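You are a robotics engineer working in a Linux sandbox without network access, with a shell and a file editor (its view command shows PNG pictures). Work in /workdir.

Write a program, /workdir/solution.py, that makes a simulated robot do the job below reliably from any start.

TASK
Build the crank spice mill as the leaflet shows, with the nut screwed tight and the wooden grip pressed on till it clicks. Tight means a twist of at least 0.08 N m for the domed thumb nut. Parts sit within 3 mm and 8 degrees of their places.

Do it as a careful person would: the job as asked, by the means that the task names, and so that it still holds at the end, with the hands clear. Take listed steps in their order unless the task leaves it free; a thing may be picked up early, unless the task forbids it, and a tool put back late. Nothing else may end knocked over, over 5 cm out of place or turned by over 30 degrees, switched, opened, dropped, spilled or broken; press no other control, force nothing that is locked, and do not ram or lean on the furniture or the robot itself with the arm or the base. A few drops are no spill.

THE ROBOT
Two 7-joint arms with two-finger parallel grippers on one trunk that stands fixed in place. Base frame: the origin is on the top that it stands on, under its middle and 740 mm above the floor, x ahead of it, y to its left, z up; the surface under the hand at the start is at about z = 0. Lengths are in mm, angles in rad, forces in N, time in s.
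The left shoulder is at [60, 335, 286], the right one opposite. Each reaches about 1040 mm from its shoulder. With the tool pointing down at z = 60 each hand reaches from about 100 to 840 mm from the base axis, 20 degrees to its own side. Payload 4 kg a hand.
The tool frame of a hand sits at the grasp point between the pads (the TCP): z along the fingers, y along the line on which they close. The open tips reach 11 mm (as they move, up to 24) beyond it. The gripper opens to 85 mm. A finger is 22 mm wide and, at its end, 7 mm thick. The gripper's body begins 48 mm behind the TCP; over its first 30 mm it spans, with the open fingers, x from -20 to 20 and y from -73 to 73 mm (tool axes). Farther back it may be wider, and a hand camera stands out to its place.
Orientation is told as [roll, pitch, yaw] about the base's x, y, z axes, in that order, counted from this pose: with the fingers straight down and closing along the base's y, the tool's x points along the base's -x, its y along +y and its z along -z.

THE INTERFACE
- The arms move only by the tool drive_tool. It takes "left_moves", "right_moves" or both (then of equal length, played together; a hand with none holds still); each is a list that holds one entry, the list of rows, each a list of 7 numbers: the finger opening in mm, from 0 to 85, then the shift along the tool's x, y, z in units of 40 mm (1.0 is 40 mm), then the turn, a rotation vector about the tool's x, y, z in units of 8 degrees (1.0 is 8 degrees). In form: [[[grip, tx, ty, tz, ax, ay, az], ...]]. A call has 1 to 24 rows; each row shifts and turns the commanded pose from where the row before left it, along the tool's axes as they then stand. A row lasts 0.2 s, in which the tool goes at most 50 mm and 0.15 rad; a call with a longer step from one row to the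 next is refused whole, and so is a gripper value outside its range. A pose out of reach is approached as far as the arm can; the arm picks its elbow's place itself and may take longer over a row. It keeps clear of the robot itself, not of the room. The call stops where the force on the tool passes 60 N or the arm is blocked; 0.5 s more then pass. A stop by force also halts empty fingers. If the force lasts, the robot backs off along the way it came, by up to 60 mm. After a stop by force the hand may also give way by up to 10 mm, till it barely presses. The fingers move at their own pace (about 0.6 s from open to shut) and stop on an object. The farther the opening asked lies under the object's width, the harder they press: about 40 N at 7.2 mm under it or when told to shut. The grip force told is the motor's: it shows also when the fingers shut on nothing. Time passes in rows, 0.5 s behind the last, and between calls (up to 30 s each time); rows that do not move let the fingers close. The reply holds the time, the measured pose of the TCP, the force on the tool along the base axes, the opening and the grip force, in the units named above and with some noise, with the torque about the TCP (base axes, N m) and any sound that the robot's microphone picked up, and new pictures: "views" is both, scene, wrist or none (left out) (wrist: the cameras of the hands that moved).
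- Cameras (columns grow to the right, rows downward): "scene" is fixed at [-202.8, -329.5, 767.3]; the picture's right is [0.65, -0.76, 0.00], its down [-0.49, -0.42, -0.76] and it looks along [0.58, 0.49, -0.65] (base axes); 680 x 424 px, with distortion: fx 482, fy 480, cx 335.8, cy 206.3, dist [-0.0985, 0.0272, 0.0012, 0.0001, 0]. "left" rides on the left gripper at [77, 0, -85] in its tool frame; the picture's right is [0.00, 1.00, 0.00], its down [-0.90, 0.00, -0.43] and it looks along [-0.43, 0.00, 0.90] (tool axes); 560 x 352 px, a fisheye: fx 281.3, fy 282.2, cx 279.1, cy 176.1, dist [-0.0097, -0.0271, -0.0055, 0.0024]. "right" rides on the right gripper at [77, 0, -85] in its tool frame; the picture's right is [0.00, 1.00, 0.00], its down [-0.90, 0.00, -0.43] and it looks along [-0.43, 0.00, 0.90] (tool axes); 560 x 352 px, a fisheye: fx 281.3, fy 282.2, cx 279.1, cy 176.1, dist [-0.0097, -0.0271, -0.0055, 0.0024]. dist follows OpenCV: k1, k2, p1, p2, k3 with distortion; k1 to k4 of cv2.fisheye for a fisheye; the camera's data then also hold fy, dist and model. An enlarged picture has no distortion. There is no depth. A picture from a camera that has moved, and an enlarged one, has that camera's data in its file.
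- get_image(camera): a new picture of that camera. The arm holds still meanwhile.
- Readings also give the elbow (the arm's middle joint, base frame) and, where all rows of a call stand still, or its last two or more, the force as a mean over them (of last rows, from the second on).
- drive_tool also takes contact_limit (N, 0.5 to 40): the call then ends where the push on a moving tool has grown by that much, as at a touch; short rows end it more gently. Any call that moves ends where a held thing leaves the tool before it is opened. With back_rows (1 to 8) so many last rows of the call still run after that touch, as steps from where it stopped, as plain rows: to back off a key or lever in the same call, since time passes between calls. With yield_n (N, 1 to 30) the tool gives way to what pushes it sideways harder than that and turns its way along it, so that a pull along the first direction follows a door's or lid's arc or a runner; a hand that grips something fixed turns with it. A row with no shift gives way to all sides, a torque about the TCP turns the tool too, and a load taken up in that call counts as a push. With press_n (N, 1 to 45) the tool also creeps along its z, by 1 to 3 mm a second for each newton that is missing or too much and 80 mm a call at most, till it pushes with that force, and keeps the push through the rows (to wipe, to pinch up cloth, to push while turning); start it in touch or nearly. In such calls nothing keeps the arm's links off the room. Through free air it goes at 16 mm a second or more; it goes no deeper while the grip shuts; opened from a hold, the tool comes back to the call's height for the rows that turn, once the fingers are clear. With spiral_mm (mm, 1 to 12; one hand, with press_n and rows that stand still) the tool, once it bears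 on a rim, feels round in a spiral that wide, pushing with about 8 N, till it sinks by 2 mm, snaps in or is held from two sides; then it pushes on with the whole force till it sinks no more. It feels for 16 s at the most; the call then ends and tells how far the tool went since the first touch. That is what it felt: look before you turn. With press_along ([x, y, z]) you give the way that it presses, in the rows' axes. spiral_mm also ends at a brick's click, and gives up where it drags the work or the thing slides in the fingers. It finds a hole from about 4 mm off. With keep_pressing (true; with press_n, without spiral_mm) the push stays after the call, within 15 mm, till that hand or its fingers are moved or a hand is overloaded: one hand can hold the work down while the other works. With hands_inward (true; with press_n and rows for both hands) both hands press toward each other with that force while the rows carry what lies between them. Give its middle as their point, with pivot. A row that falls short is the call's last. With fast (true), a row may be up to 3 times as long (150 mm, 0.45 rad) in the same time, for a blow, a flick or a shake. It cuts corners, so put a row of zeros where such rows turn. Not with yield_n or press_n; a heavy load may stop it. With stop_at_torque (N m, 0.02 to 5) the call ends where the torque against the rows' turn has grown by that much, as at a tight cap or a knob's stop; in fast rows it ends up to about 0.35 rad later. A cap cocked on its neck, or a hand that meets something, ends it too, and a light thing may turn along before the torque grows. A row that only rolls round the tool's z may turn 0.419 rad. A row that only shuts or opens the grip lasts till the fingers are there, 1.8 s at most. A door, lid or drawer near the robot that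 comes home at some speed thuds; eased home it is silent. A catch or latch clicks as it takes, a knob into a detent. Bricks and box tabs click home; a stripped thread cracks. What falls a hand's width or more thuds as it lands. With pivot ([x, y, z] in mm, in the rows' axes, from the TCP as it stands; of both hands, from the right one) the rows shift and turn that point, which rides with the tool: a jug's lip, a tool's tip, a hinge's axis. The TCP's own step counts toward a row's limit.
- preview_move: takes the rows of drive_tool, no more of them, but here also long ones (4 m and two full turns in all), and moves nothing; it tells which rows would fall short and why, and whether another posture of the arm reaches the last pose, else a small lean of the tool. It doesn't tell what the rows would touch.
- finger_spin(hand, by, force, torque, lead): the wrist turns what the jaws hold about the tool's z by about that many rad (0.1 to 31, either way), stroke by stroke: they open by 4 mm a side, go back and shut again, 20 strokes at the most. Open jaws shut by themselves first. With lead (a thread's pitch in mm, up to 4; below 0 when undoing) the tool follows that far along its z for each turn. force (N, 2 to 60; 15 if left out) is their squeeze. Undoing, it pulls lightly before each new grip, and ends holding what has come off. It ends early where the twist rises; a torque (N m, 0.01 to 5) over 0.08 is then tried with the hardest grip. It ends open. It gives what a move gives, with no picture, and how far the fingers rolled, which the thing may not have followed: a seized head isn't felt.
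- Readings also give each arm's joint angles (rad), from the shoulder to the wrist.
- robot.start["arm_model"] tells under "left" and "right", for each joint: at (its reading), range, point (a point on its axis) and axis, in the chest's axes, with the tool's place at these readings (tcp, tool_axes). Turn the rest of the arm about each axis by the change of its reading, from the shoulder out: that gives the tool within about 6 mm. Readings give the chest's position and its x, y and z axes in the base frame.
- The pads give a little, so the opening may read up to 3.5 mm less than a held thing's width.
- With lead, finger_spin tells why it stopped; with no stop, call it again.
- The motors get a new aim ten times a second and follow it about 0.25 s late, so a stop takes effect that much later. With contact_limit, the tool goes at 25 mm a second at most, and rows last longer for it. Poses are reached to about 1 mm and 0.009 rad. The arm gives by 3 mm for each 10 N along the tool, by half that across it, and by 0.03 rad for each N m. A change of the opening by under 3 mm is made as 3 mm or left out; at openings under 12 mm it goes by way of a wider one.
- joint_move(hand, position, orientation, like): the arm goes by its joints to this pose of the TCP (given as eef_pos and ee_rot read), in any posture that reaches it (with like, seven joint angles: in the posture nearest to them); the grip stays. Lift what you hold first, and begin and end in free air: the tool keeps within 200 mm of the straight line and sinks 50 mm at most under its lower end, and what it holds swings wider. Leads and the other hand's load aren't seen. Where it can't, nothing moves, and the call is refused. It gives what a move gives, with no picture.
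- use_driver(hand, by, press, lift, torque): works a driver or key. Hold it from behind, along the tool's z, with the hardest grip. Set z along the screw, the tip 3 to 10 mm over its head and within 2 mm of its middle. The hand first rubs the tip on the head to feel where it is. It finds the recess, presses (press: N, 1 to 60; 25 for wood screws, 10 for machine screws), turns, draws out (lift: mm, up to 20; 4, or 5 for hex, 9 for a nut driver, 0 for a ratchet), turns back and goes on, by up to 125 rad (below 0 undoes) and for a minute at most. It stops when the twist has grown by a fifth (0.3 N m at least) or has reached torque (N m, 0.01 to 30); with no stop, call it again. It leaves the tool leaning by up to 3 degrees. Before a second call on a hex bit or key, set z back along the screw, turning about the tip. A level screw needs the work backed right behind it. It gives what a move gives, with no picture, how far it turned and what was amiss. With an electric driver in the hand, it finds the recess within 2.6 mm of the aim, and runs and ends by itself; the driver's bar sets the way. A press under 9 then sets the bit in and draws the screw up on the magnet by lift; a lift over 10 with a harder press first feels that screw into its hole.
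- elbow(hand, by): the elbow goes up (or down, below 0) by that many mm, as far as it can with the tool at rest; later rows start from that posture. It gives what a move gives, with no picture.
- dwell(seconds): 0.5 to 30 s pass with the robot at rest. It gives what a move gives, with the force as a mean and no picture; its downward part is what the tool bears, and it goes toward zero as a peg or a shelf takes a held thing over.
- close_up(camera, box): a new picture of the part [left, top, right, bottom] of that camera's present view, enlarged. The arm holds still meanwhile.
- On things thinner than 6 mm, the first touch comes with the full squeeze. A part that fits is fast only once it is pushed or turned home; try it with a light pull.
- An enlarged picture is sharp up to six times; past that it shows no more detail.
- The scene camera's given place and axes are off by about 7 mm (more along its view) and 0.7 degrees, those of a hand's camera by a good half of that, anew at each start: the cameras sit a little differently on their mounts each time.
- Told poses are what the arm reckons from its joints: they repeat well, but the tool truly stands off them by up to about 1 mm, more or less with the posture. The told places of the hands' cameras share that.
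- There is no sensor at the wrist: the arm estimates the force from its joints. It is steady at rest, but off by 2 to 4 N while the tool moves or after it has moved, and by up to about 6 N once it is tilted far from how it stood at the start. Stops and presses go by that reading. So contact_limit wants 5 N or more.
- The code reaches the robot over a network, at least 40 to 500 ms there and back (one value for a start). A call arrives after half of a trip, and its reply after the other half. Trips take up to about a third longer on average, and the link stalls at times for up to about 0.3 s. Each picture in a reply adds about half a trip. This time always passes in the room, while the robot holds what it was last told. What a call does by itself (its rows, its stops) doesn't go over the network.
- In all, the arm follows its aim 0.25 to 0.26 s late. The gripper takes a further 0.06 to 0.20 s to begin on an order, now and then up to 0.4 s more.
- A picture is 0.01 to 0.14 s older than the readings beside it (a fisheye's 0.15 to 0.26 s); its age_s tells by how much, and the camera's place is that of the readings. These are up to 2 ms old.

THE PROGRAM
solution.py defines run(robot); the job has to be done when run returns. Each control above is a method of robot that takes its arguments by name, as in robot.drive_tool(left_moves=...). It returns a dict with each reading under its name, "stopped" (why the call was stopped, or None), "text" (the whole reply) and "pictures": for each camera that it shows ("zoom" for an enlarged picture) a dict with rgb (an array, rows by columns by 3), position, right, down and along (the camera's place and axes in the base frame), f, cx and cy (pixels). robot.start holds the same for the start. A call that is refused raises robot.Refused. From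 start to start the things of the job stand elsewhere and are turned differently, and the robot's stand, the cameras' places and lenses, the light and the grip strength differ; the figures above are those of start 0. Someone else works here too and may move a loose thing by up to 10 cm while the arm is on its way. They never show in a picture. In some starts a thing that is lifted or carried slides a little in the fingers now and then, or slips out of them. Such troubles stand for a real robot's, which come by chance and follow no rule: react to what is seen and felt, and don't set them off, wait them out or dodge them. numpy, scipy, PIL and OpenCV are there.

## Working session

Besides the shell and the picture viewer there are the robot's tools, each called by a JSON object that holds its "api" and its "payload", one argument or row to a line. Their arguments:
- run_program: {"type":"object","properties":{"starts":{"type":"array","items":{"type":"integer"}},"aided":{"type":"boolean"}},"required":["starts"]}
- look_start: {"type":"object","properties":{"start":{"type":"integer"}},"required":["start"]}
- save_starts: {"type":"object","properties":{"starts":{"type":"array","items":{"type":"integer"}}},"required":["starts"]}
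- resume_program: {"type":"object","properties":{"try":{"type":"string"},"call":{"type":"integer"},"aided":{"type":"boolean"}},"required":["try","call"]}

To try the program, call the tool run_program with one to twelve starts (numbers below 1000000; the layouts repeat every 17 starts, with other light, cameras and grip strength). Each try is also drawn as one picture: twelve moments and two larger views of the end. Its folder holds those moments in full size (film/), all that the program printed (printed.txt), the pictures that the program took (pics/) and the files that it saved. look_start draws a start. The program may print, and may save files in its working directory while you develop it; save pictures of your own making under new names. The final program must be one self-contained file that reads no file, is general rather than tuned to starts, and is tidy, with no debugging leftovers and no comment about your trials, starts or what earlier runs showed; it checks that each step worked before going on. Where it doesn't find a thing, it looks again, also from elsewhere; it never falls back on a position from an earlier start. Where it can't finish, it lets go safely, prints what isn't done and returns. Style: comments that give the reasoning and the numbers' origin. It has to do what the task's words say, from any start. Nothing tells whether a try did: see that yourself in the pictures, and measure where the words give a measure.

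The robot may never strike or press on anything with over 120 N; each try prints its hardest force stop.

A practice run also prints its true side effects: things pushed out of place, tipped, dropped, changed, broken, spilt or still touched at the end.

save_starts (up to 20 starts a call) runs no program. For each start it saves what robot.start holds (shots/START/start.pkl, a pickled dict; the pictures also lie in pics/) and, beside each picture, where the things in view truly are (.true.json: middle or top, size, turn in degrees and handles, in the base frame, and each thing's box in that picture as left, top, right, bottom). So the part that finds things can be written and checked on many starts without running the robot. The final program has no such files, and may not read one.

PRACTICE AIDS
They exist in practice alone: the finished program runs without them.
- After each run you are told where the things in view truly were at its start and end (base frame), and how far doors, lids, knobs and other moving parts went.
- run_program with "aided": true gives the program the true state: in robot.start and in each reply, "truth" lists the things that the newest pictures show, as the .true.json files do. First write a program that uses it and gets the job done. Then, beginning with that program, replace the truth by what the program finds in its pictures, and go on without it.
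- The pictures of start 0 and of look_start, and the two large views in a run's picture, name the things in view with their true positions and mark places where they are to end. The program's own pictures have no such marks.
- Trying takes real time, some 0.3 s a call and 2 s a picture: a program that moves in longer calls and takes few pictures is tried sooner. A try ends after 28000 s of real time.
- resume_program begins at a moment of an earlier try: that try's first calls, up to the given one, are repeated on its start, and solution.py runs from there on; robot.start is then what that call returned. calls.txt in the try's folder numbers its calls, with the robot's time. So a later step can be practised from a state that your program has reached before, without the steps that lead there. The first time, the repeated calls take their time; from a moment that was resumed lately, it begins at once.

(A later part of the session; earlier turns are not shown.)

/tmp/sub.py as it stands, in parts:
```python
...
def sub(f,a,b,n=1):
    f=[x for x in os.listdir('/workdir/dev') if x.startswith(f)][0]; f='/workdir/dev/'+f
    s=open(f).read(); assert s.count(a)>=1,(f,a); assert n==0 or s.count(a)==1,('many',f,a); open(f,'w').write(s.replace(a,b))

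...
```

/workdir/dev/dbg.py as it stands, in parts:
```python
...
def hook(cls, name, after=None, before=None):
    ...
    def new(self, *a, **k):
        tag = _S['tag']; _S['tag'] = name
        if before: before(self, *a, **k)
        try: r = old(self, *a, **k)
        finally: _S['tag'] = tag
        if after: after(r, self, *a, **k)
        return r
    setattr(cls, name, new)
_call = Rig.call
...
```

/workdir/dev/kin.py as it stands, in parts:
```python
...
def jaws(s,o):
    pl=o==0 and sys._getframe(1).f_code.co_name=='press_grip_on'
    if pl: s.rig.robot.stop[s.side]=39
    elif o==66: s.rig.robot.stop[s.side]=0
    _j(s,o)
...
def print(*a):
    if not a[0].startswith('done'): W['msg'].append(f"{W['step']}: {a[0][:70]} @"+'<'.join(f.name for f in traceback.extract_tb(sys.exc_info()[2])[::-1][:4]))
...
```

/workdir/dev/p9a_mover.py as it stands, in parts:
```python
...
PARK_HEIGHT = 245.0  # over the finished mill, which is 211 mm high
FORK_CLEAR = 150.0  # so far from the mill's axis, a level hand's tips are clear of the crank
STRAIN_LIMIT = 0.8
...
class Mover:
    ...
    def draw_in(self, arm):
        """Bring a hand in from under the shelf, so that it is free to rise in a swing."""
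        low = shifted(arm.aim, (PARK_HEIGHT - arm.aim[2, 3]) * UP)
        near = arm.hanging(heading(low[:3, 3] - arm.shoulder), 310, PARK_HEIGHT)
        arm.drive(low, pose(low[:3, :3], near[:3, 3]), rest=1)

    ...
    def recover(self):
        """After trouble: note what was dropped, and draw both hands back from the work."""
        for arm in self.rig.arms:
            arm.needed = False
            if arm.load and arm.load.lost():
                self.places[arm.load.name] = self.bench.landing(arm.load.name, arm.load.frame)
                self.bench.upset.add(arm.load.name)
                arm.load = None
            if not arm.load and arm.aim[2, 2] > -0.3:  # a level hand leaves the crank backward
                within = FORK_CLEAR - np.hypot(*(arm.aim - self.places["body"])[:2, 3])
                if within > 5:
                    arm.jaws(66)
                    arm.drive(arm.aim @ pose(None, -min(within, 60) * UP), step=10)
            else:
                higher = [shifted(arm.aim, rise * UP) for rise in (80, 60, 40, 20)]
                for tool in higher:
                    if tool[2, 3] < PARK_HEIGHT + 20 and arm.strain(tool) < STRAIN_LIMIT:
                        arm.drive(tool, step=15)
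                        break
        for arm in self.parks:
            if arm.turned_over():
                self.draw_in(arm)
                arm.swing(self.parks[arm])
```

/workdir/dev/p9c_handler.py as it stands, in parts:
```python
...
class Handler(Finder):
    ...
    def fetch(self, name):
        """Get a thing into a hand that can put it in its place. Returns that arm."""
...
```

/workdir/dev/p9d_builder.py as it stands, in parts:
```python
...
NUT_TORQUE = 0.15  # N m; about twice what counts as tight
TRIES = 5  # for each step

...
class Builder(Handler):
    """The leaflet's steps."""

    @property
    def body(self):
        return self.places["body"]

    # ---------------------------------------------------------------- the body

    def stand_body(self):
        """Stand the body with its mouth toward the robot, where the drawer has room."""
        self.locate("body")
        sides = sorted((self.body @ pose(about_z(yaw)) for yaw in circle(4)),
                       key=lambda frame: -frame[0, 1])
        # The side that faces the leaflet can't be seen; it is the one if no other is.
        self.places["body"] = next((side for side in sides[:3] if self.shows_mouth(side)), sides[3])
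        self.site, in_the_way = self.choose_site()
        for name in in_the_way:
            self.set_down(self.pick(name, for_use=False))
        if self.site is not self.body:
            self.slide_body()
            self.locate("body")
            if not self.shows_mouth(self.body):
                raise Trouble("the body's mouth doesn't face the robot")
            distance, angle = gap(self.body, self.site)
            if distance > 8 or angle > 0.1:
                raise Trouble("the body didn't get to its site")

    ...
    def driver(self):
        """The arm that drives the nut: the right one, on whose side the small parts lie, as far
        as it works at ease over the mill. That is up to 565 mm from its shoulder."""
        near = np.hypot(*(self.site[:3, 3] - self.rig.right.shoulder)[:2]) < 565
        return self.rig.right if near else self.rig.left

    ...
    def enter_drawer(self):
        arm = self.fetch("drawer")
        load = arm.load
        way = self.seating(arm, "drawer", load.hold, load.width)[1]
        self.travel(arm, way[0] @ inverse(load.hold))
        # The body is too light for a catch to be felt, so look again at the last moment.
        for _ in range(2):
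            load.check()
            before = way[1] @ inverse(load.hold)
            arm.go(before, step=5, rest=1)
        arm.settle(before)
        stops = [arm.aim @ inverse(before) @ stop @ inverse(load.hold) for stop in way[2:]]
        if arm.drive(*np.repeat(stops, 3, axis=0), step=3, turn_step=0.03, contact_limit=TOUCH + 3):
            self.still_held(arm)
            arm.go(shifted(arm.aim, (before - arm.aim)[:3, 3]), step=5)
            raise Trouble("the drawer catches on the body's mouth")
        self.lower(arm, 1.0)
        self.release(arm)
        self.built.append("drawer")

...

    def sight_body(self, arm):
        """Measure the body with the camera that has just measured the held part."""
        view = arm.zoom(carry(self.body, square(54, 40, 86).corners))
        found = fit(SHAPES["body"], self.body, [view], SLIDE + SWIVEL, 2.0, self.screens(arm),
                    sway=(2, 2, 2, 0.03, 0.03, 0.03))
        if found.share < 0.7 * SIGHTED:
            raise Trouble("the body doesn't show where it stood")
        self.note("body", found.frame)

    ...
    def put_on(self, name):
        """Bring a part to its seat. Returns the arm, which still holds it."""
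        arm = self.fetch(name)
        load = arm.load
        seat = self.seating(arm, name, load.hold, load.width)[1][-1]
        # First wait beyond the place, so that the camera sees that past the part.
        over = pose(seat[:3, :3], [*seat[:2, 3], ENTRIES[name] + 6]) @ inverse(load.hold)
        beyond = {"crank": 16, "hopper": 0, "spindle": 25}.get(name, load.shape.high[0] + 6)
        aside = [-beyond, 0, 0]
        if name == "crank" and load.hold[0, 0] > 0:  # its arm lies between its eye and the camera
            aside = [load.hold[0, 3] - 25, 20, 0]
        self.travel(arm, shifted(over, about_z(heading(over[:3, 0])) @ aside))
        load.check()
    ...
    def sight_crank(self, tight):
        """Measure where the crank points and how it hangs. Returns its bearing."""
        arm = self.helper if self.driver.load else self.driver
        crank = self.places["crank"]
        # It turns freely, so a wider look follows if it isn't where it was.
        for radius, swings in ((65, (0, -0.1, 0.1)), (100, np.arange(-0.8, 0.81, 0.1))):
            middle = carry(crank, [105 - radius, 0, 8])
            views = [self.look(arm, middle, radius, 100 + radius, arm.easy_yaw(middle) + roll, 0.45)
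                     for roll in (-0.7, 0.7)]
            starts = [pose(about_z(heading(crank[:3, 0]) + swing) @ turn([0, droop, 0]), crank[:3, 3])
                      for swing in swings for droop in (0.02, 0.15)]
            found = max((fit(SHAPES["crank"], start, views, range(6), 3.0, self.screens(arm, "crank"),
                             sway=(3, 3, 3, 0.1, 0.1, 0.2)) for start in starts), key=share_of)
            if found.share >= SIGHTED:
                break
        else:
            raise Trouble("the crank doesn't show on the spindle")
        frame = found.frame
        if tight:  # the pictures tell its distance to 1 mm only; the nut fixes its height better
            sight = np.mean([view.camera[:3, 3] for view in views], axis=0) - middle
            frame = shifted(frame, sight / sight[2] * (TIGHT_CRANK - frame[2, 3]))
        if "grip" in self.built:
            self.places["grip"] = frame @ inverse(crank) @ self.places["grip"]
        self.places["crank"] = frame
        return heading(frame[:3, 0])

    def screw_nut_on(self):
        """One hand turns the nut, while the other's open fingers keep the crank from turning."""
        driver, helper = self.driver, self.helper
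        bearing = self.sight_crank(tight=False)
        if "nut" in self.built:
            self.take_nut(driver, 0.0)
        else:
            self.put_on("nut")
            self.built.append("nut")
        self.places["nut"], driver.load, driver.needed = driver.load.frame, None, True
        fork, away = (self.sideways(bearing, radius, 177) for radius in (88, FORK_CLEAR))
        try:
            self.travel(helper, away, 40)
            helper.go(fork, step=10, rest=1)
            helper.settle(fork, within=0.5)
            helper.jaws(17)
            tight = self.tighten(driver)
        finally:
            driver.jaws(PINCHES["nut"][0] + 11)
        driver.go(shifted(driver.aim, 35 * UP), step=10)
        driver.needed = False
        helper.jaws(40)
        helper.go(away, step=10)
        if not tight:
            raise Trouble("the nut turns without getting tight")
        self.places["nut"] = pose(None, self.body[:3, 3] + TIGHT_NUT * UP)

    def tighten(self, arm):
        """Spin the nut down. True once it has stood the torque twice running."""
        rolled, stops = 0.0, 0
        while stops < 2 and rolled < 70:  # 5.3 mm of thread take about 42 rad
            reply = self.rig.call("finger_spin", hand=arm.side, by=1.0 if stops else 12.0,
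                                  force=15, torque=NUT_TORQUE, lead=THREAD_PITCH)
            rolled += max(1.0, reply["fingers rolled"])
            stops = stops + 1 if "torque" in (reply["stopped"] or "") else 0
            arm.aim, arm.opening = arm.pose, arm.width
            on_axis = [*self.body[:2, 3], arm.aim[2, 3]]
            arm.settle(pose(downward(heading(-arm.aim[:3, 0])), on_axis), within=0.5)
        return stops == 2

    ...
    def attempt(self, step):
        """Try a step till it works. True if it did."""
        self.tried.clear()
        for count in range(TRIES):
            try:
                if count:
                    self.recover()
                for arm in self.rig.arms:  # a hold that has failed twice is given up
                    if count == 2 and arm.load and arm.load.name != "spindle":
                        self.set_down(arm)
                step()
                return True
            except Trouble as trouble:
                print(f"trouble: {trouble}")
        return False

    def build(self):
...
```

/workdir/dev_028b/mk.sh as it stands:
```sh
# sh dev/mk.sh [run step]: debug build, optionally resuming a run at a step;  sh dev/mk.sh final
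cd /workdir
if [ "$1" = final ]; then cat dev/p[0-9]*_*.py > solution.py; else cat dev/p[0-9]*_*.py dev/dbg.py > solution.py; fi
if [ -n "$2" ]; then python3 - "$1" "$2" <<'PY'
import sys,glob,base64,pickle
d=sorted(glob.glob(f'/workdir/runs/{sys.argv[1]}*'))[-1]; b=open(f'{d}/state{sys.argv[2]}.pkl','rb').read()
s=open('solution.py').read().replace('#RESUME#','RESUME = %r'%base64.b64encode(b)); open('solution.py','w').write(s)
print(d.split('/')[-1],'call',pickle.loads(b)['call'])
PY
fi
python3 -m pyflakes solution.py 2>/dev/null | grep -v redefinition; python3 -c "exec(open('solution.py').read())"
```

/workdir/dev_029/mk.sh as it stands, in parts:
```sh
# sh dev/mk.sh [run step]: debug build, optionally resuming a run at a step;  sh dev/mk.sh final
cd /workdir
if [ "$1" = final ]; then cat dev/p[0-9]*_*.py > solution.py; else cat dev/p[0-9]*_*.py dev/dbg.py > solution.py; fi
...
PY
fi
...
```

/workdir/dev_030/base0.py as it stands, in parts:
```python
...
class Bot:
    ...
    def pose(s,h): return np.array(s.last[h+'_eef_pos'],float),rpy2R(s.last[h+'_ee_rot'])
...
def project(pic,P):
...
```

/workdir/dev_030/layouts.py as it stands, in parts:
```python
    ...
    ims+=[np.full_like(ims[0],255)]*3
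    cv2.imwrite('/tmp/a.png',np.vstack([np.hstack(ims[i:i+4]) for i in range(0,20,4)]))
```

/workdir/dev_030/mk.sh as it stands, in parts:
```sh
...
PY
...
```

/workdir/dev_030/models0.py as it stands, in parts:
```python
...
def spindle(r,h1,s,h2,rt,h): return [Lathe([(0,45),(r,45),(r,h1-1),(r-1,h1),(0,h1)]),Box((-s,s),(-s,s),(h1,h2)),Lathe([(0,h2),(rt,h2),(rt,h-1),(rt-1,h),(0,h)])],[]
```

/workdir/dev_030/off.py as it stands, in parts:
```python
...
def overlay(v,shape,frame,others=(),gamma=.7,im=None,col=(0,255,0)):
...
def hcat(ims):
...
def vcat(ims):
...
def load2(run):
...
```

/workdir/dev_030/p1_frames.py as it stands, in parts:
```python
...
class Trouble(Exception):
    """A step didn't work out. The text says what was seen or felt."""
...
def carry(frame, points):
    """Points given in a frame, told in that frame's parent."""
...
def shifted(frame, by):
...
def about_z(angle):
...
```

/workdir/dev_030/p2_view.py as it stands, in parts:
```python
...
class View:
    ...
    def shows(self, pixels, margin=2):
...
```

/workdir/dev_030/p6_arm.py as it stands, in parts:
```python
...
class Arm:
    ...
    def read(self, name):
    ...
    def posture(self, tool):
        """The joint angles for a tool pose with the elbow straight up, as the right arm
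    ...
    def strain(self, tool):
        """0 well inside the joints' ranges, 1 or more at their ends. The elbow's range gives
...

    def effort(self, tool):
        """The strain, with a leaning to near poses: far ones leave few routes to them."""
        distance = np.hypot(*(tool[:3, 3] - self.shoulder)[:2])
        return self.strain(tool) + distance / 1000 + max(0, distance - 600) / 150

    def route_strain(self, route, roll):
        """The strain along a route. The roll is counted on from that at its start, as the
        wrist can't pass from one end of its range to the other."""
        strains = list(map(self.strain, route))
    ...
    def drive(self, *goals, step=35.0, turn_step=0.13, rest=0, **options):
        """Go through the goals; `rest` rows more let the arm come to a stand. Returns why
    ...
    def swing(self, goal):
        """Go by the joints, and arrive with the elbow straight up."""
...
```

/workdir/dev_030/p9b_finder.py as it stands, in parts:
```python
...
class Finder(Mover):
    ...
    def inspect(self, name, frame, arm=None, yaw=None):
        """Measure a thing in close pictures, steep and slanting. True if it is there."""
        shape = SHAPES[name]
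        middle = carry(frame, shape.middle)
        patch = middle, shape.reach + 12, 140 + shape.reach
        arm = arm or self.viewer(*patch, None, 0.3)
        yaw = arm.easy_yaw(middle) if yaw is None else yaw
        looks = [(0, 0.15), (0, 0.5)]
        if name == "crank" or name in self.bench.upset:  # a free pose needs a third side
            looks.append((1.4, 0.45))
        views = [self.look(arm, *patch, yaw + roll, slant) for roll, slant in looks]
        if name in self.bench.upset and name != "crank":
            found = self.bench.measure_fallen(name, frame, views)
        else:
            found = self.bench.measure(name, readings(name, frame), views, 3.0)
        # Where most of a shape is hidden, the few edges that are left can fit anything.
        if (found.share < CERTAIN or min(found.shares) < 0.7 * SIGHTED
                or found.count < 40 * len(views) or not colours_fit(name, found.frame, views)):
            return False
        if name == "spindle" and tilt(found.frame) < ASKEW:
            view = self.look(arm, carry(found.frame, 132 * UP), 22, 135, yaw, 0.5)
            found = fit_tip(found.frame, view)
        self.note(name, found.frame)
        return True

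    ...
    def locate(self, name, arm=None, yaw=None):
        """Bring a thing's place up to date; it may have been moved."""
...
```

```bash
cd /workdir; grep -v -E "landing" runs/031_start73/log.txt | awk '/STEP 9/{p=1} /STEP 10/{p=0} p' | cut -c1-330 | head -40
```

```text
[621 v159 1146s] STEP 9 real 1507s
[622 v159 1153s] SHORT right [ 0.8  0.6 -0.5  2.   0.4  0.7  0.1] model [1.1 0.5 0.  2.  0.  0.7 0.5] goal [232.7  26.1 112.1][180.    0.   90.8] [ 1.1  0.5  0.   2.  -0.   0.7  0.5] time: 1153.3 | right joints allow a turn about the tool's z of: [4.363, -3.665]
[624 v160 1155s] SHORT right [ 0.9  0.7 -0.5  1.7  0.4  0.8  0.1] model [1.2 0.6 0.  1.7 0.  0.8 0.4] goal [231.6 101.1 112.1][180.    0.   90.8] [1.2 0.6 0.  1.7 0.  0.8 0.4] time: 1155.3 | right joints allow a turn about the tool's z of: [4.189, -3.665]
[627 v161 1161s] SHORT right [ 0.7  0.7 -0.7  1.8  0.6  0.9  1.2] model [1.2 0.6 0.  1.8 0.  0.7 1.8] goal [218.   76.2 112.1][180.    0.  171.1] [1.2 0.5 0.  1.8 0.  0.8 1.8] time: 1160.9 | right joints allow a turn about the tool's z of: [5.585, -2.269]
[629 v162 1162s] inspect right crank True [0.62 0.63 0.59] [271.7  70.    6.4][ 45.9   1.5 177.9]  TRUE d[-0.3 -0.   0.2] yaw 178 tilt 45
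[629 v162 1162s] grasp crank right cost 1.62 [193.7  91.2  32.8][178.5   8.6  87.7] open 21.0 strain 0.0
[630 v162 1170s] SHORT right [ 1.4  0.7  0.1  1.7 -0.   0.8  0.3] model [1.3 0.7 0.  1.7 0.1 0.8 0.2] goal [193.2  95.   57.4][178.5   8.6  87.7] [1.3 0.7 0.  1.7 0.1 0.9 0.2] time: 1169.6 | right joints allow a turn about the tool's z of: [2.618, -3.665]
[632 v163 1171s] SHORT right [ 1.4  0.7  0.1  1.7 -0.   0.8  0.3] model [1.3 0.7 0.  1.7 0.1 0.8 0.2] goal [193.1  95.   57.4][178.5   8.6  87.7] [1.3 0.7 0.  1.7 0.1 0.9 0.2] time: 1170.7 | right joints allow a turn about the tool's z of: [2.618, -3.665]
[640 v164 1179s] held crank w 5.9 [0.68] [271.9  70.8   6.5][ 43.8   1.5 177.4] J [ 1.4  0.8  0.2  1.7 -0.1  0.8  0.3]  TRUE d[-0.6 -0.8 -0.2] yaw 178 tilt 46
[641 v164 1180s] SHORT right [ 1.4  0.7  0.2  1.7 -0.1  0.9  0.3] model [1.3 0.7 0.  1.7 0.1 0.9 0.2] goal [192.1  93.8  68.4][178.6   8.3  87.8] [1.3 0.7 0.  1.7 0.1 0.9 0.2] time: 1180.5 | right joints allow a turn about the tool's z of: [2.618, -3.665]
[642 v164 1186s] SHORT right [ 0.5  0.9 -0.8  2.3 -0.3 -0.2  1.4] model [ 1.1  0.7  0.   2.3  1.2 -0.5 -0.2] goal [119.2  96.2  52.2][179.4 -35.1 121. ] [ 1.1  0.7  0.   2.3  1.2 -0.5 -0.2] time: 1186.0 | right joints allow a turn about the tool's z of: [5.76, -3.316]
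[644 v165 1190s] check crank 0.68 SLID [ 0.1  0.1 -0.5][-2.6 -0.3  0.3]  TRUE d[-0.3  0.4 -0.5] yaw -150 tilt 2
[645 v165 1192s] SHORT right [ 0.9  0.7 -0.2  2.3  1.1 -0.4 -0.1] model [ 1.1  0.7  0.   2.3  1.2 -0.5 -0.3] goal [118.2  97.8  52.6][179.  -32.5 120.8] [ 1.1  0.6  0.   2.3  1.3 -0.5 -0.3] time: 1191.5 | right joints allow a turn about the tool's z of: [5.585, -3.491]
[646 v165 1193s] lower True [184.4 138.7   1. ][   0.2   -0.3 -150.1] F [-1.5  1.8 -1.6]
[646 v165 1193s] release crank [184.4 138.7   1. ][   0.2   -0.3 -150.1] J [ 1.   0.7 -0.2  2.3  1.1 -0.4 -0.1]
[653 v166 1208s] SHORT right [ 2.   0.7  1.   1.8  2.4 -1.  -3.1] model [ 1.4  0.6  0.   1.8  0.   0.8 -0.6] goal [173.9 133.3 108.3][180.    0.   29.9] [ 1.3  0.6  0.   1.7  0.   0.8 -0.8] time: 1208.1 | right hand out of reach, approached as far as the arm can: row 4 (row 4: the arm would meet the robot's body; short by 8.0 mm
[653 v166 1208s] trouble: the right hand fell 44 mm and 0.24 rad short (out of reach)
[653 v166 1208s]    at arrived < go < go < cross < travel < face < look < inspect < locate < pick < fetch < put_on < stack < attempt [('left', '[297.3 559.6 245.5][-179.7    0.    44.1]', 18.4), ('right', '[142.  102.3 108.3][179.7  -0.2  43.5]', 84.8)]
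[656 v166 1219s] swung right [ 0.2  0.1  0.   1.9 -0.   1.1  0. ]
[664 v169 1234s] inspect right crank True [0.74 0.72 0.7 ] [184.7 138.8   0.2][   0.5   -0.1 -150.1]  TRUE d[-0.3  0.3 -0.2] yaw -150 tilt 0
[664 v169 1234s] grasp crank right cost 0.64 [146.5 117.1  24.9][179.5   0.1  29.9] open 26.6 strain 0.0
[675 v171 1249s] held crank w 11.9 [0.71] [185.2 138.1   0.6][   0.2    0.  -150. ] J [ 1.4  0.7  0.1  1.8 -0.1  0.6 -0.7]  TRUE d[-0.9  0.1 -0.5] yaw -150 tilt 0
[677 v171 1254s] HEARD ['heard: thud']
[678 v171 1256s] DROPPED crank [233.5 151.3 221.6][   0.1    0.  -131.2]  TRUE d[  47.8  -60.4 -226.5] yaw -62 tilt 167
[678 v171 1256s] trouble: dropped on purpose
[678 v171 1256s]    at go < cross < travel < put_on < stack < attempt [('left', '[297.3 559.5 245.5][-179.7    0.    44.1]', 18.4), ('right', '[204.3 118.4 246. ][179.7   0.1  48.6]', 0.0)]
[678 v171 1256s]    load crank [233.5 151.3 221.6][   0.1    0.  -131.2]  TRUE d[  47.8  -60.4 -226.5] yaw -62 tilt 167
[684 v174 1265s] inspect right crank False [0.02 0.03 0.02] [184.2  93.   10. ][-2.8 16.4 50.2]  TRUE d[ 46.5 -62.4  -3.7] yaw -62 tilt 167
[684 v174 1265s] the crank is not where it was
[684 v174 1265s] seek crank
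[684 v174 1265s] round crank [233.51 151.31   0.  ]  TRUE [256.0, 62.0, 7.0]
[697 v179 1308s] inspect left crank True [0.62 0.66 0.57] [236.7  97.4  10.3][179.5 -14.1 -61.7]  TRUE d[ 0.3  0.  -1. ] yaw -62 tilt 167
[697 v179 1308s] trouble: no hand can get at the crank
[697 v179 1308s]    at blocker < pick < fetch < put_on < stack < attempt [('left', '[265.5  66.2 108.8][-179.8    0.2   25.9]', 84.8), ('right', '[ 386.2 -286.9  244.4][-179.9    0.1    7.5]', 85.3)]
[704 v182 1322s] inspect left crank True [0.73 0.66 0.57] [236.5  97.5  10.2][179.6 -14.  -61.6]  TRUE d[ 0.5 -0.1 -0.9] yaw -62 tilt 167
[704 v182 1322s] trouble: no hand can get at the crank
[704 v182 1322s]    at blocker < pick < fetch < put_on < stack < attempt [('left', '[267.3  67.1 113. ][180.    0.2  26.1]', 84.8), ('right', '[ 386.2 -286.9  244.4][-179.9    0.1    7.5]', 85.3)]
[711 v185 1336s] inspect left crank True [0.71 0.63 0.56] [236.6  97.6  10.1][179.6 -14.  -61.7]  TRUE d[ 0.4 -0.1 -0.7] yaw -62 tilt 167
[711 v185 1336s] trouble: no hand can get at the crank
[711 v185 1336s]    at blocker < pick < fetch < put_on < stack < attempt [('left', '[267.6  67.4 113.1][180.    0.1  26.2]', 84.8), ('right', '[ 386.2 -286.9  244.4][-179.9    0.1    7.5]', 85.3)]
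```

```bash
cd /workdir; cat > /tmp/v73.py <<'E'
import sys; sys.path.insert(0,'dev')
from off import *
import inspect, off
print(inspect.getsource(off)[:2500])
E
sed -n 1,60p dev/off.py; ls runs/031_start73/film; tail -5 runs/031_start73/printed.txt | cut -c1-200
```

```text
"""offline helpers"""
import sys,pickle,os,time,glob,json,types
sys.path.insert(0,'/workdir/dev')
from mont import mont
for _f in sorted(glob.glob('/workdir/dev/p[0-9]*_*.py')): exec(compile(open(_f).read(),_f,'exec'))
np.set_printoptions(suppress=True,precision=2,linewidth=200)
class FakeArm:
    def __init__(s,side): s.side=side; s.mount=NOMINAL_MOUNT.copy()
def thaw(d,arms):
    rgb=cv2.imdecode(np.frombuffer(d['png'],np.uint8),1); t=d['told']
    pic=dict(rgb=rgb,f=d['focal'][0],fy=d['focal'][1],cx=d['centre'][0],cy=d['centre'][1],model=d['lens'],dist=d['dist'],right=t[:3,0],down=t[:3,1],along=t[:3,2],position=t[:3,3])
    a=arms.get(d['side'])
    if a: a.pose=d['tool']; a.width=d['opening']
    v=View(pic,a); v.tag=d['tag']; v.side=d['side']; v.used_mount=d['mount']; return v
def load(path):
    arms={s:FakeArm(s) for s in('left','right')}
    return [thaw(d,arms) for d in pickle.load(open(path,'rb'))],arms
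def overlay(v,shape,frame,others=(),gamma=.7,im=None,col=(0,255,0)):
    if im is None: im=np.uint8(255*(v.rgb[:,:,::-1]/255.)**gamma).copy()
    p,d=visible_edges(shape,frame,v,others)
    for q in v.project(p): cv2.circle(im,tuple(np.int32(q*16)),14,col,-1,cv2.LINE_AA,4)
    return im
def section(v,frame,rr,zz,s=12,gamma=.7,step=5):
    """picture warped onto the plane through the frame's z axis that faces the camera (or a given heading)"""
    e=carry(inverse(frame),v.camera[:3,3]); side=level(heading(e)+np.pi/2)
    return plane(v,frame,np.zeros(3),side,UP,(-rr,rr),zz,s,gamma,step)
def plane(v,frame,o,a,b,ar,br,s=12,gamma=.7,step=5):
    A,B=np.meshgrid(np.arange(ar[0],ar[1],1/s),np.arange(br[1],br[0],-1/s))
    im=sample(v.rgb,v.project(carry(frame,np.array(o)+A[...,None]*np.array(a)+B[...,None]*np.array(b))))[:,:,::-1]
    im=np.uint8(255*(im/255.)**gamma).copy()
    for x in range(int(np.ceil(ar[0]/step)*step),int(ar[1]),step):
        c=int(round((x-ar[0])*s)); im[::3,c]=(0,255,0) if x%(2*step) else (255,255,0)
        if x%(2*step)==0: cv2.putText(im,str(x),(c+2,12),0,.42,(0,0,255),1)
    for y in range(int(np.ceil(br[0]/step)*step),int(br[1]),step):
        r=min(im.shape[0]-1,int(round((br[1]-y)*s))); im[r,::3]=(0,255,0) if y%(2*step) else (255,255,0)
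        if y%(2*step)==0: cv2.putText(im,str(y),(2,r-2),0,.42,(0,0,255),1)
    return im
def hcat(ims):
    h=max(i.shape[0] for i in ims); return np.hstack([np.pad(i,((0,h-i.shape[0]),(0,4),(0,0))) for i in ims])
def vcat(ims):
    w=max(i.shape[1] for i in ims); return np.vstack([np.pad(i,((0,4),(0,w-i.shape[1]),(0,0))) for i in ims])
def desc(F): return f"{F[:3,3]} {np.degrees(Rotation.from_matrix(F[:3,:3]).as_euler('xyz'))}"
def load2(run):
    V,arms=load(sorted(glob.glob(f'/workdir/runs/{run}*'))[-1]+'/D.pkl')
    for v in V:
        if v.arm: v.arm.mount=v.used_mount
    return V,arms
NAMES={'body':'mill body','drawer':'grounds drawer','ring burr':'ring burr','spindle':'burr spindle','hopper':'brass hopper','cover':'hopper cover','collar':'spacer collar','setting ring':'setting ring','crank':'crank arm','nut':'domed thumb nut','grip':'crank grip','burr tray':'burr tray','crank tray':'crank tray','leaflet':'leaflet'}
def true_frame(name,t):
    R=about_z(np.radians(t['yaw'])); sh=SHAPES[name]
    return pose(R,np.array(t['centre'])-R@sh.middle)
def survey_data(s):
    d=glob.glob(f'/workdir/runs/0[12]*_start{s}')[0]; V,arms=load(d+'/D.pkl'); T=pickle.load(open(d+'/T.pkl','rb'))
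    from layouts import truths
    T={**{k:v for k,v in truths(s%17).items()},**T}
    return V,arms,{n:T[k] for n,k in NAMES.items()}
def calibrated(s):
    V,arms,T=survey_data(s); M=pickle.load(open('/workdir/dev/M.pkl','rb'))[s]
    for k,a in arms.items(): a.mount=M[k]
    return V,arms,T
00_0s.png
01_38s.png
02_90s.png
03_134s.png
04_198s.png
05_309s.png
06_480s.png
07_662s.png
08_826s.png
09_967s.png
10_1200s.png
11_1344s.png
the crank is not where it was
trouble: no hand can get at the crank
trouble: no hand can get at the crank
trouble: no hand can get at the crank
not done: put the crank on; screw the nut tight; press the grip on; point the crank
```

```bash
cd /workdir; cat > /tmp/v73.py <<'E'
import sys; sys.path.insert(0,'dev')
from off import *
V,arms=load2('031_start73')
B=pose(about_z(np.radians(-89.6)),[345,183,0])
ims=[]
for k in range(160,185):
    v=V[k]
    px=v.project(carry(B,[[0,0,86],[0,0,0]]))
    if v.lens is not None or v.shows(px[0]) or v.shows(px[1]):
        im=overlay(v,SHAPES['body'],B); im=cv2.resize(im,(420,int(420*im.shape[0]/im.shape[1]))); cv2.putText(im,str(k),(5,25),0,.9,(0,0,255),2); ims.append(im)
f=[cv2.resize(cv2.imread(f'runs/031_start73/film/{n}.png'),(420,262)) for n in ('10_1200s','11_1344s')]
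ims+=f
cv2.imwrite('/tmp/a.png',vcat([hcat(ims[i:i+4]) for i in range(0,len(ims),4)]))
E
OMP_NUM_THREADS=1 python3 /tmp/v73.py
```

```text
(no output)
```

View /tmp/a.png

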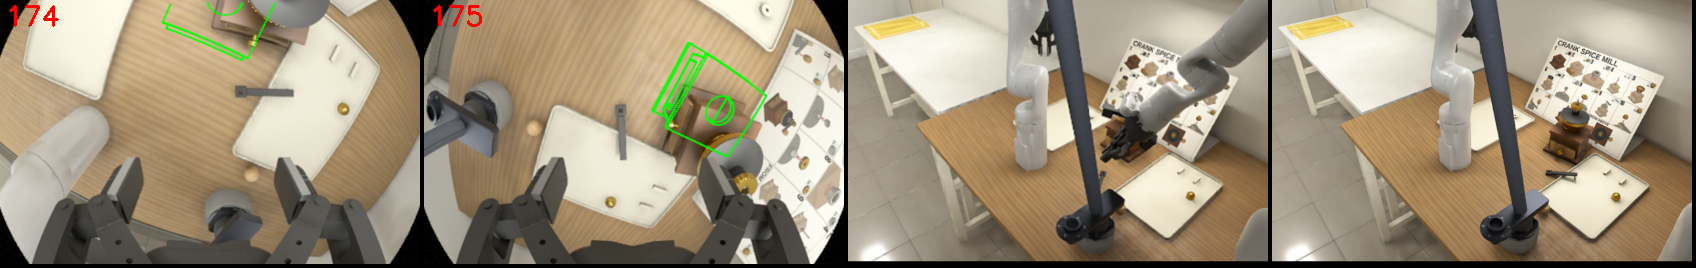

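```bash
cd /workdir; cp -r dev dev_031; grep -c swung runs/029*/log.txt runs/030*/log.txt runs/031*/log.txt | grep -v ":2$"; cat > /tmp/e1.py <<'E'
exec(open('/tmp/sub.py').read())
# --- the swing of a turned-over arm passes over the mill
sub('p9a', '''                self.draw_in(arm)
                arm.swing(self.parks[arm])
''', '''                self.draw_in(arm)
                arm.drive(shifted(arm.aim, SWING_SAG * UP), rest=1)
                arm.swing(shifted(self.parks[arm], SWING_SAG * UP))
''')
sub('p9a', '''FORK_CLEAR = 150.0''', '''SWING_SAG = 60.0  # in a move by the joints the tool may sink 50 mm
FORK_CLEAR = 150.0''')
sub('p6', '''    def effort(self, tool):
        """The strain, with a leaning to near poses: far ones leave few routes to them."""
        distance = np.hypot(*(tool[:3, 3] - self.shoulder)[:2])
        return self.strain(tool) + distance / 1000 + max(0, distance - 600) / 150
''', '''    def effort(self, tool):
        """The strain, with a leaning to near poses: far ones leave few routes to them. A wrist
        that is bent both back and sideways may come forward again turned over."""
        distance = np.hypot(*(tool[:3, 3] - self.shoulder)[:2])
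        twist, bend = self.posture(tool)[0][4:6]
        cramp = max(0, 0.15 - bend * np.cos(twist)) * abs(bend * np.sin(twist))
        return self.strain(tool) + distance / 1000 + max(0, distance - 600) / 150 + 12 * cramp
''')
# --- the mill is measured anew after trouble and after tightening
sub('p9b', '''        patch = middle, shape.reach + 12, 140 + shape.reach
''', '''        # A mill that has been shifted must not meet the fingertips: stay over its spindle.
        higher = 60 * (name == "body" and "spindle" in self.built)
        patch = middle, shape.reach + 12, 140 + shape.reach + higher
''')
sub('p9d', '''    """The leaflet's steps."""

''', '''    """The leaflet's steps."""

    def __init__(self, robot):
        super().__init__(robot)
        self.site = None  # the body's pose for the building
        self.shaken = False  # whether the mill may have moved since it was measured

''')
sub('p9d', '''    def sight_body(self, arm):
''', '''    def sight_mill(self):
        if self.shaken:
            self.locate("body")
            self.shaken = False

    def sight_body(self, arm):
''')
sub('p9d', '''        arm = self.fetch(name)
        load = arm.load
        seat =''', '''        self.sight_mill()
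        arm = self.fetch(name)
        load = arm.load
        seat =''')
sub('p9d', '''        arm = self.fetch("drawer")
''', '''        self.sight_mill()
        arm = self.fetch("drawer")
''')
sub('p9d', '''        arm = self.helper if self.driver.load else self.driver
        crank =''', '''        self.sight_mill()
        arm = self.helper if self.driver.load else self.driver
        crank =''')
sub('p9d', '''        self.locate("body")
        self.site = self.body
''', '''        self.locate("body")
        self.site, self.shaken = self.body, False
''')
sub('p9d', '''                print(f"trouble: {trouble}")
''', '''                print(f"trouble: {trouble}")
                self.shaken = True
''')
sub('p9d', '''        finally:
            driver.jaws(PINCHES["nut"][0] + 11)
''', '''        finally:
            if driver.width > NUT_MISSED:  # beside the nut, they would push the mill over
                driver.jaws(PINCHES["nut"][0] + 11)
''')
sub('p9d', '''        if not tight:
            raise Trouble("the nut turns without getting tight")
        self.places["nut"] = pose(None, self.body[:3, 3] + TIGHT_NUT * UP)
''', '''        if not tight:
            raise Trouble("the nut didn't get tight")
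        self.places["nut"] = pose(None, self.body[:3, 3] + TIGHT_NUT * UP)
        self.shaken = True  # the strokes walk the light mill by 2 or 3 mm
''')
sub('p9d', '''            arm.aim, arm.opening = arm.pose, arm.width
            on_axis''', '''            arm.aim, arm.opening = arm.pose, arm.width
            if arm.width < NUT_MISSED:
                return False
            on_axis''')
sub('p9d', '''TRIES = 5''', '''NUT_MISSED = 18.0  # jaws that are narrower than this have shut beside the nut
TRIES = 5''')
E
python3 /tmp/e1.py; sh dev/mk.sh; cat dev/kin.py | head -90
```

```text
runs/029_start39/log.txt:3
runs/029_start41/log.txt:10
runs/031_start73/log.txt:3
"""kinematic dry run: python3 dev/kin.py layout... ; vision is replaced by the truth"""
exec(open('/workdir/dev/off.py').read())
from layouts import truths
import re, traceback, warnings; warnings.simplefilter("ignore")
W={}
class Refused(Exception): pass
class Fake:
    Refused=Refused
    def __init__(s,st):
        s.start=st; s.r={k:v for k,v in st.items() if k!='pictures'}; s.r['text']=''; s.t=0; s.n=0; s.worst=(0,''); s.stop={'left':0,'right':0}; s.notes=[]
    def put(s,side,F,first=False):
        a=getattr(s.b.rig,side); q,stretch=a.posture(F)
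        old=np.array(s.r[side+'_joint angles'])*a.mirror
        if not first: q[6]=old[6]+wrap(q[6]-old[6])
        s.r[side+'_eef_pos']=F[:3,3].tolist(); s.r[side+'_ee_rot']=Rotation.from_matrix(F[:3,:3]@FINGERS_DOWN).as_euler('xyz').tolist(); s.r[side+'_joint angles']=(q*a.mirror).tolist()
        if s.swung>=2:
            st=max(a.strain(F),(abs(q[6])-2.1)/.7)
            if st>s.worst[0]: s.worst=(round(float(st),2),side,W.get('step'),F[:3,3].round().tolist(),q.round(1).tolist(),round(stretch))
    swung=0
    def reply(s,**k): s.n+=1; return dict(s.r,stopped=None,time=s.t,pictures={})|k
    def drive_tool(s,**k):
        for side in('left','right'):
            if side+'_moves' in k:
                F=pose(Rotation.from_euler('xyz',s.r[side+'_ee_rot']).as_matrix()@FINGERS_DOWN,s.r[side+'_eef_pos'])
                for row in k[side+'_moves'][0]:
                    F=F@pose(turn(np.array(row[4:])*ROW_RAD),np.array(row[1:4])*ROW_MM); s.put(side,F); s.t+=.2
                    s.r[side+'_grip_width']=max(row[0],s.stop[side]) if row[0]<s.r[side+'_grip_width']+.01 else row[0]
                    if row[0]>s.stop[side]+3: pass
        s.t+=.9
        return s.reply(text='heard: snap')
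    def joint_move(s,hand,position,orientation,like):
        s.put(hand,pose(Rotation.from_euler('xyz',orientation).as_matrix()@FINGERS_DOWN,position),True); s.swung+=1; return s.reply()
    def elbow(s,**k): return s.reply()
    def finger_spin(s,hand,**k): s.r[hand+'_grip_width']=31; return s.reply(stopped='torque',**{'fingers rolled':3})
class V:
    def __init__(s,arm): s.arm=arm; s.tool=arm.pose; s.camera=arm.pose@arm.mount
Arm.snap=lambda s:V(s); Arm.zoom=lambda s,p:V(s)
def fit(shape,frame,views,*a,**k): return Fit(frame,[.7]*max(3,len(views)),[100]*max(3,len(views)))
colours_fit=lambda *a:True
class Chart:
    def __init__(s,*a): pass
Bench.sightings=lambda s,n,c:[Fit(W['T'][n],[.7],[1])]
Finder.first_sight=lambda s:W['T']['body']
_sm=Finder.shows_mouth
def shows_mouth(s,frame):
    middle=carry(frame,[0,-50,30]); s.look(None,middle,60,190,heading(frame[:3,1]),0.7)
    return abs(wrap(heading(frame[:3,0])-heading((s.body if hasattr(s,'site') else W['T']['body'])[:3,0])))<.5
Finder.shows_mouth=shows_mouth
_g=Handler.grasp
def grasp(s,name,arm,g,o):
    s.rig.robot.stop[arm.side]=g.width; _g(s,name,arm,g,o); s.rig.robot.stop[arm.side]=g.width
    tool=arm.pose; W['picks'].append(f"{name[:4]}:{arm.side[0]}"+(f"{np.arccos(-tool[2,2].clip(-1,1)):.1f}" if tool[2,2]>-.94 else ''))
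Handler.grasp=grasp
_r=Handler.release
def release(s,arm): s.rig.robot.stop[arm.side]=0; _r(s,arm)
Handler.release=release
def lower(s,arm,by,step=2.5):
    z=arm.load.frame[2,3]; n=arm.load.name; near=np.hypot(*(arm.load.frame-s.body)[:2,3])<(90 if n=='grip' else 10)
    floor=SEATS[n] if n in SEATS and near else 12 if n=='drawer' and by<2 else s.bench.floor(arm.load.frame[:3,3])
    arm.drive(shifted(arm.aim,-min(by,z-floor)*UP)); return True
Handler.lower=lower
_sd=Builder.sight_drawer
def sight_drawer(s):
    F=s.places['drawer']; _sd(s); s.places['drawer']=s.body@DRAWER_HOME if W.get('pushed') else F
    return 0 if W.get('pushed') else 43
Builder.sight_drawer=sight_drawer
_pd=Builder.push_drawer; _ld=Builder.level_drawer
def level_drawer(s,*a):
    s.rig.robot.stop={'left':KNOB_WIDTH,'right':KNOB_WIDTH}; _ld(s,*a); s.rig.robot.stop={'left':0,'right':0}
def push_drawer(s,out): _pd(s,out); W['pushed']=1
Builder.push_drawer=push_drawer; Builder.level_drawer=level_drawer
_j=Arm.jaws
def jaws(s,o):
    pl=o==0 and sys._getframe(1).f_code.co_name=='press_grip_on'
    if pl: s.rig.robot.stop[s.side]=39
    elif o==66: s.rig.robot.stop[s.side]=0
    _j(s,o)
Arm.jaws=jaws
_at=Builder.attempt
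def attempt(s,step): W['step']=getattr(step,'__name__',None) or str(step.args[0])[:12]; return _at(s,step)
Builder.attempt=attempt
_print=print
def print(*a):
    if not a[0].startswith('done'): W['msg'].append(f"{W['step']}: {a[0][:70]} @"+'<'.join(f.name for f in traceback.extract_tb(sys.exc_info()[2])[::-1][:4]))
def world(s):
    T=truths(s); P={}
    for n,k in NAMES.items():
        if k not in T: continue
        t=T[k]; F=true_frame(n,t)
        if n=='leaflet': F=pose(about_z(-np.pi/2),[t['centre'][0]-68,t['centre'][1],0])
```

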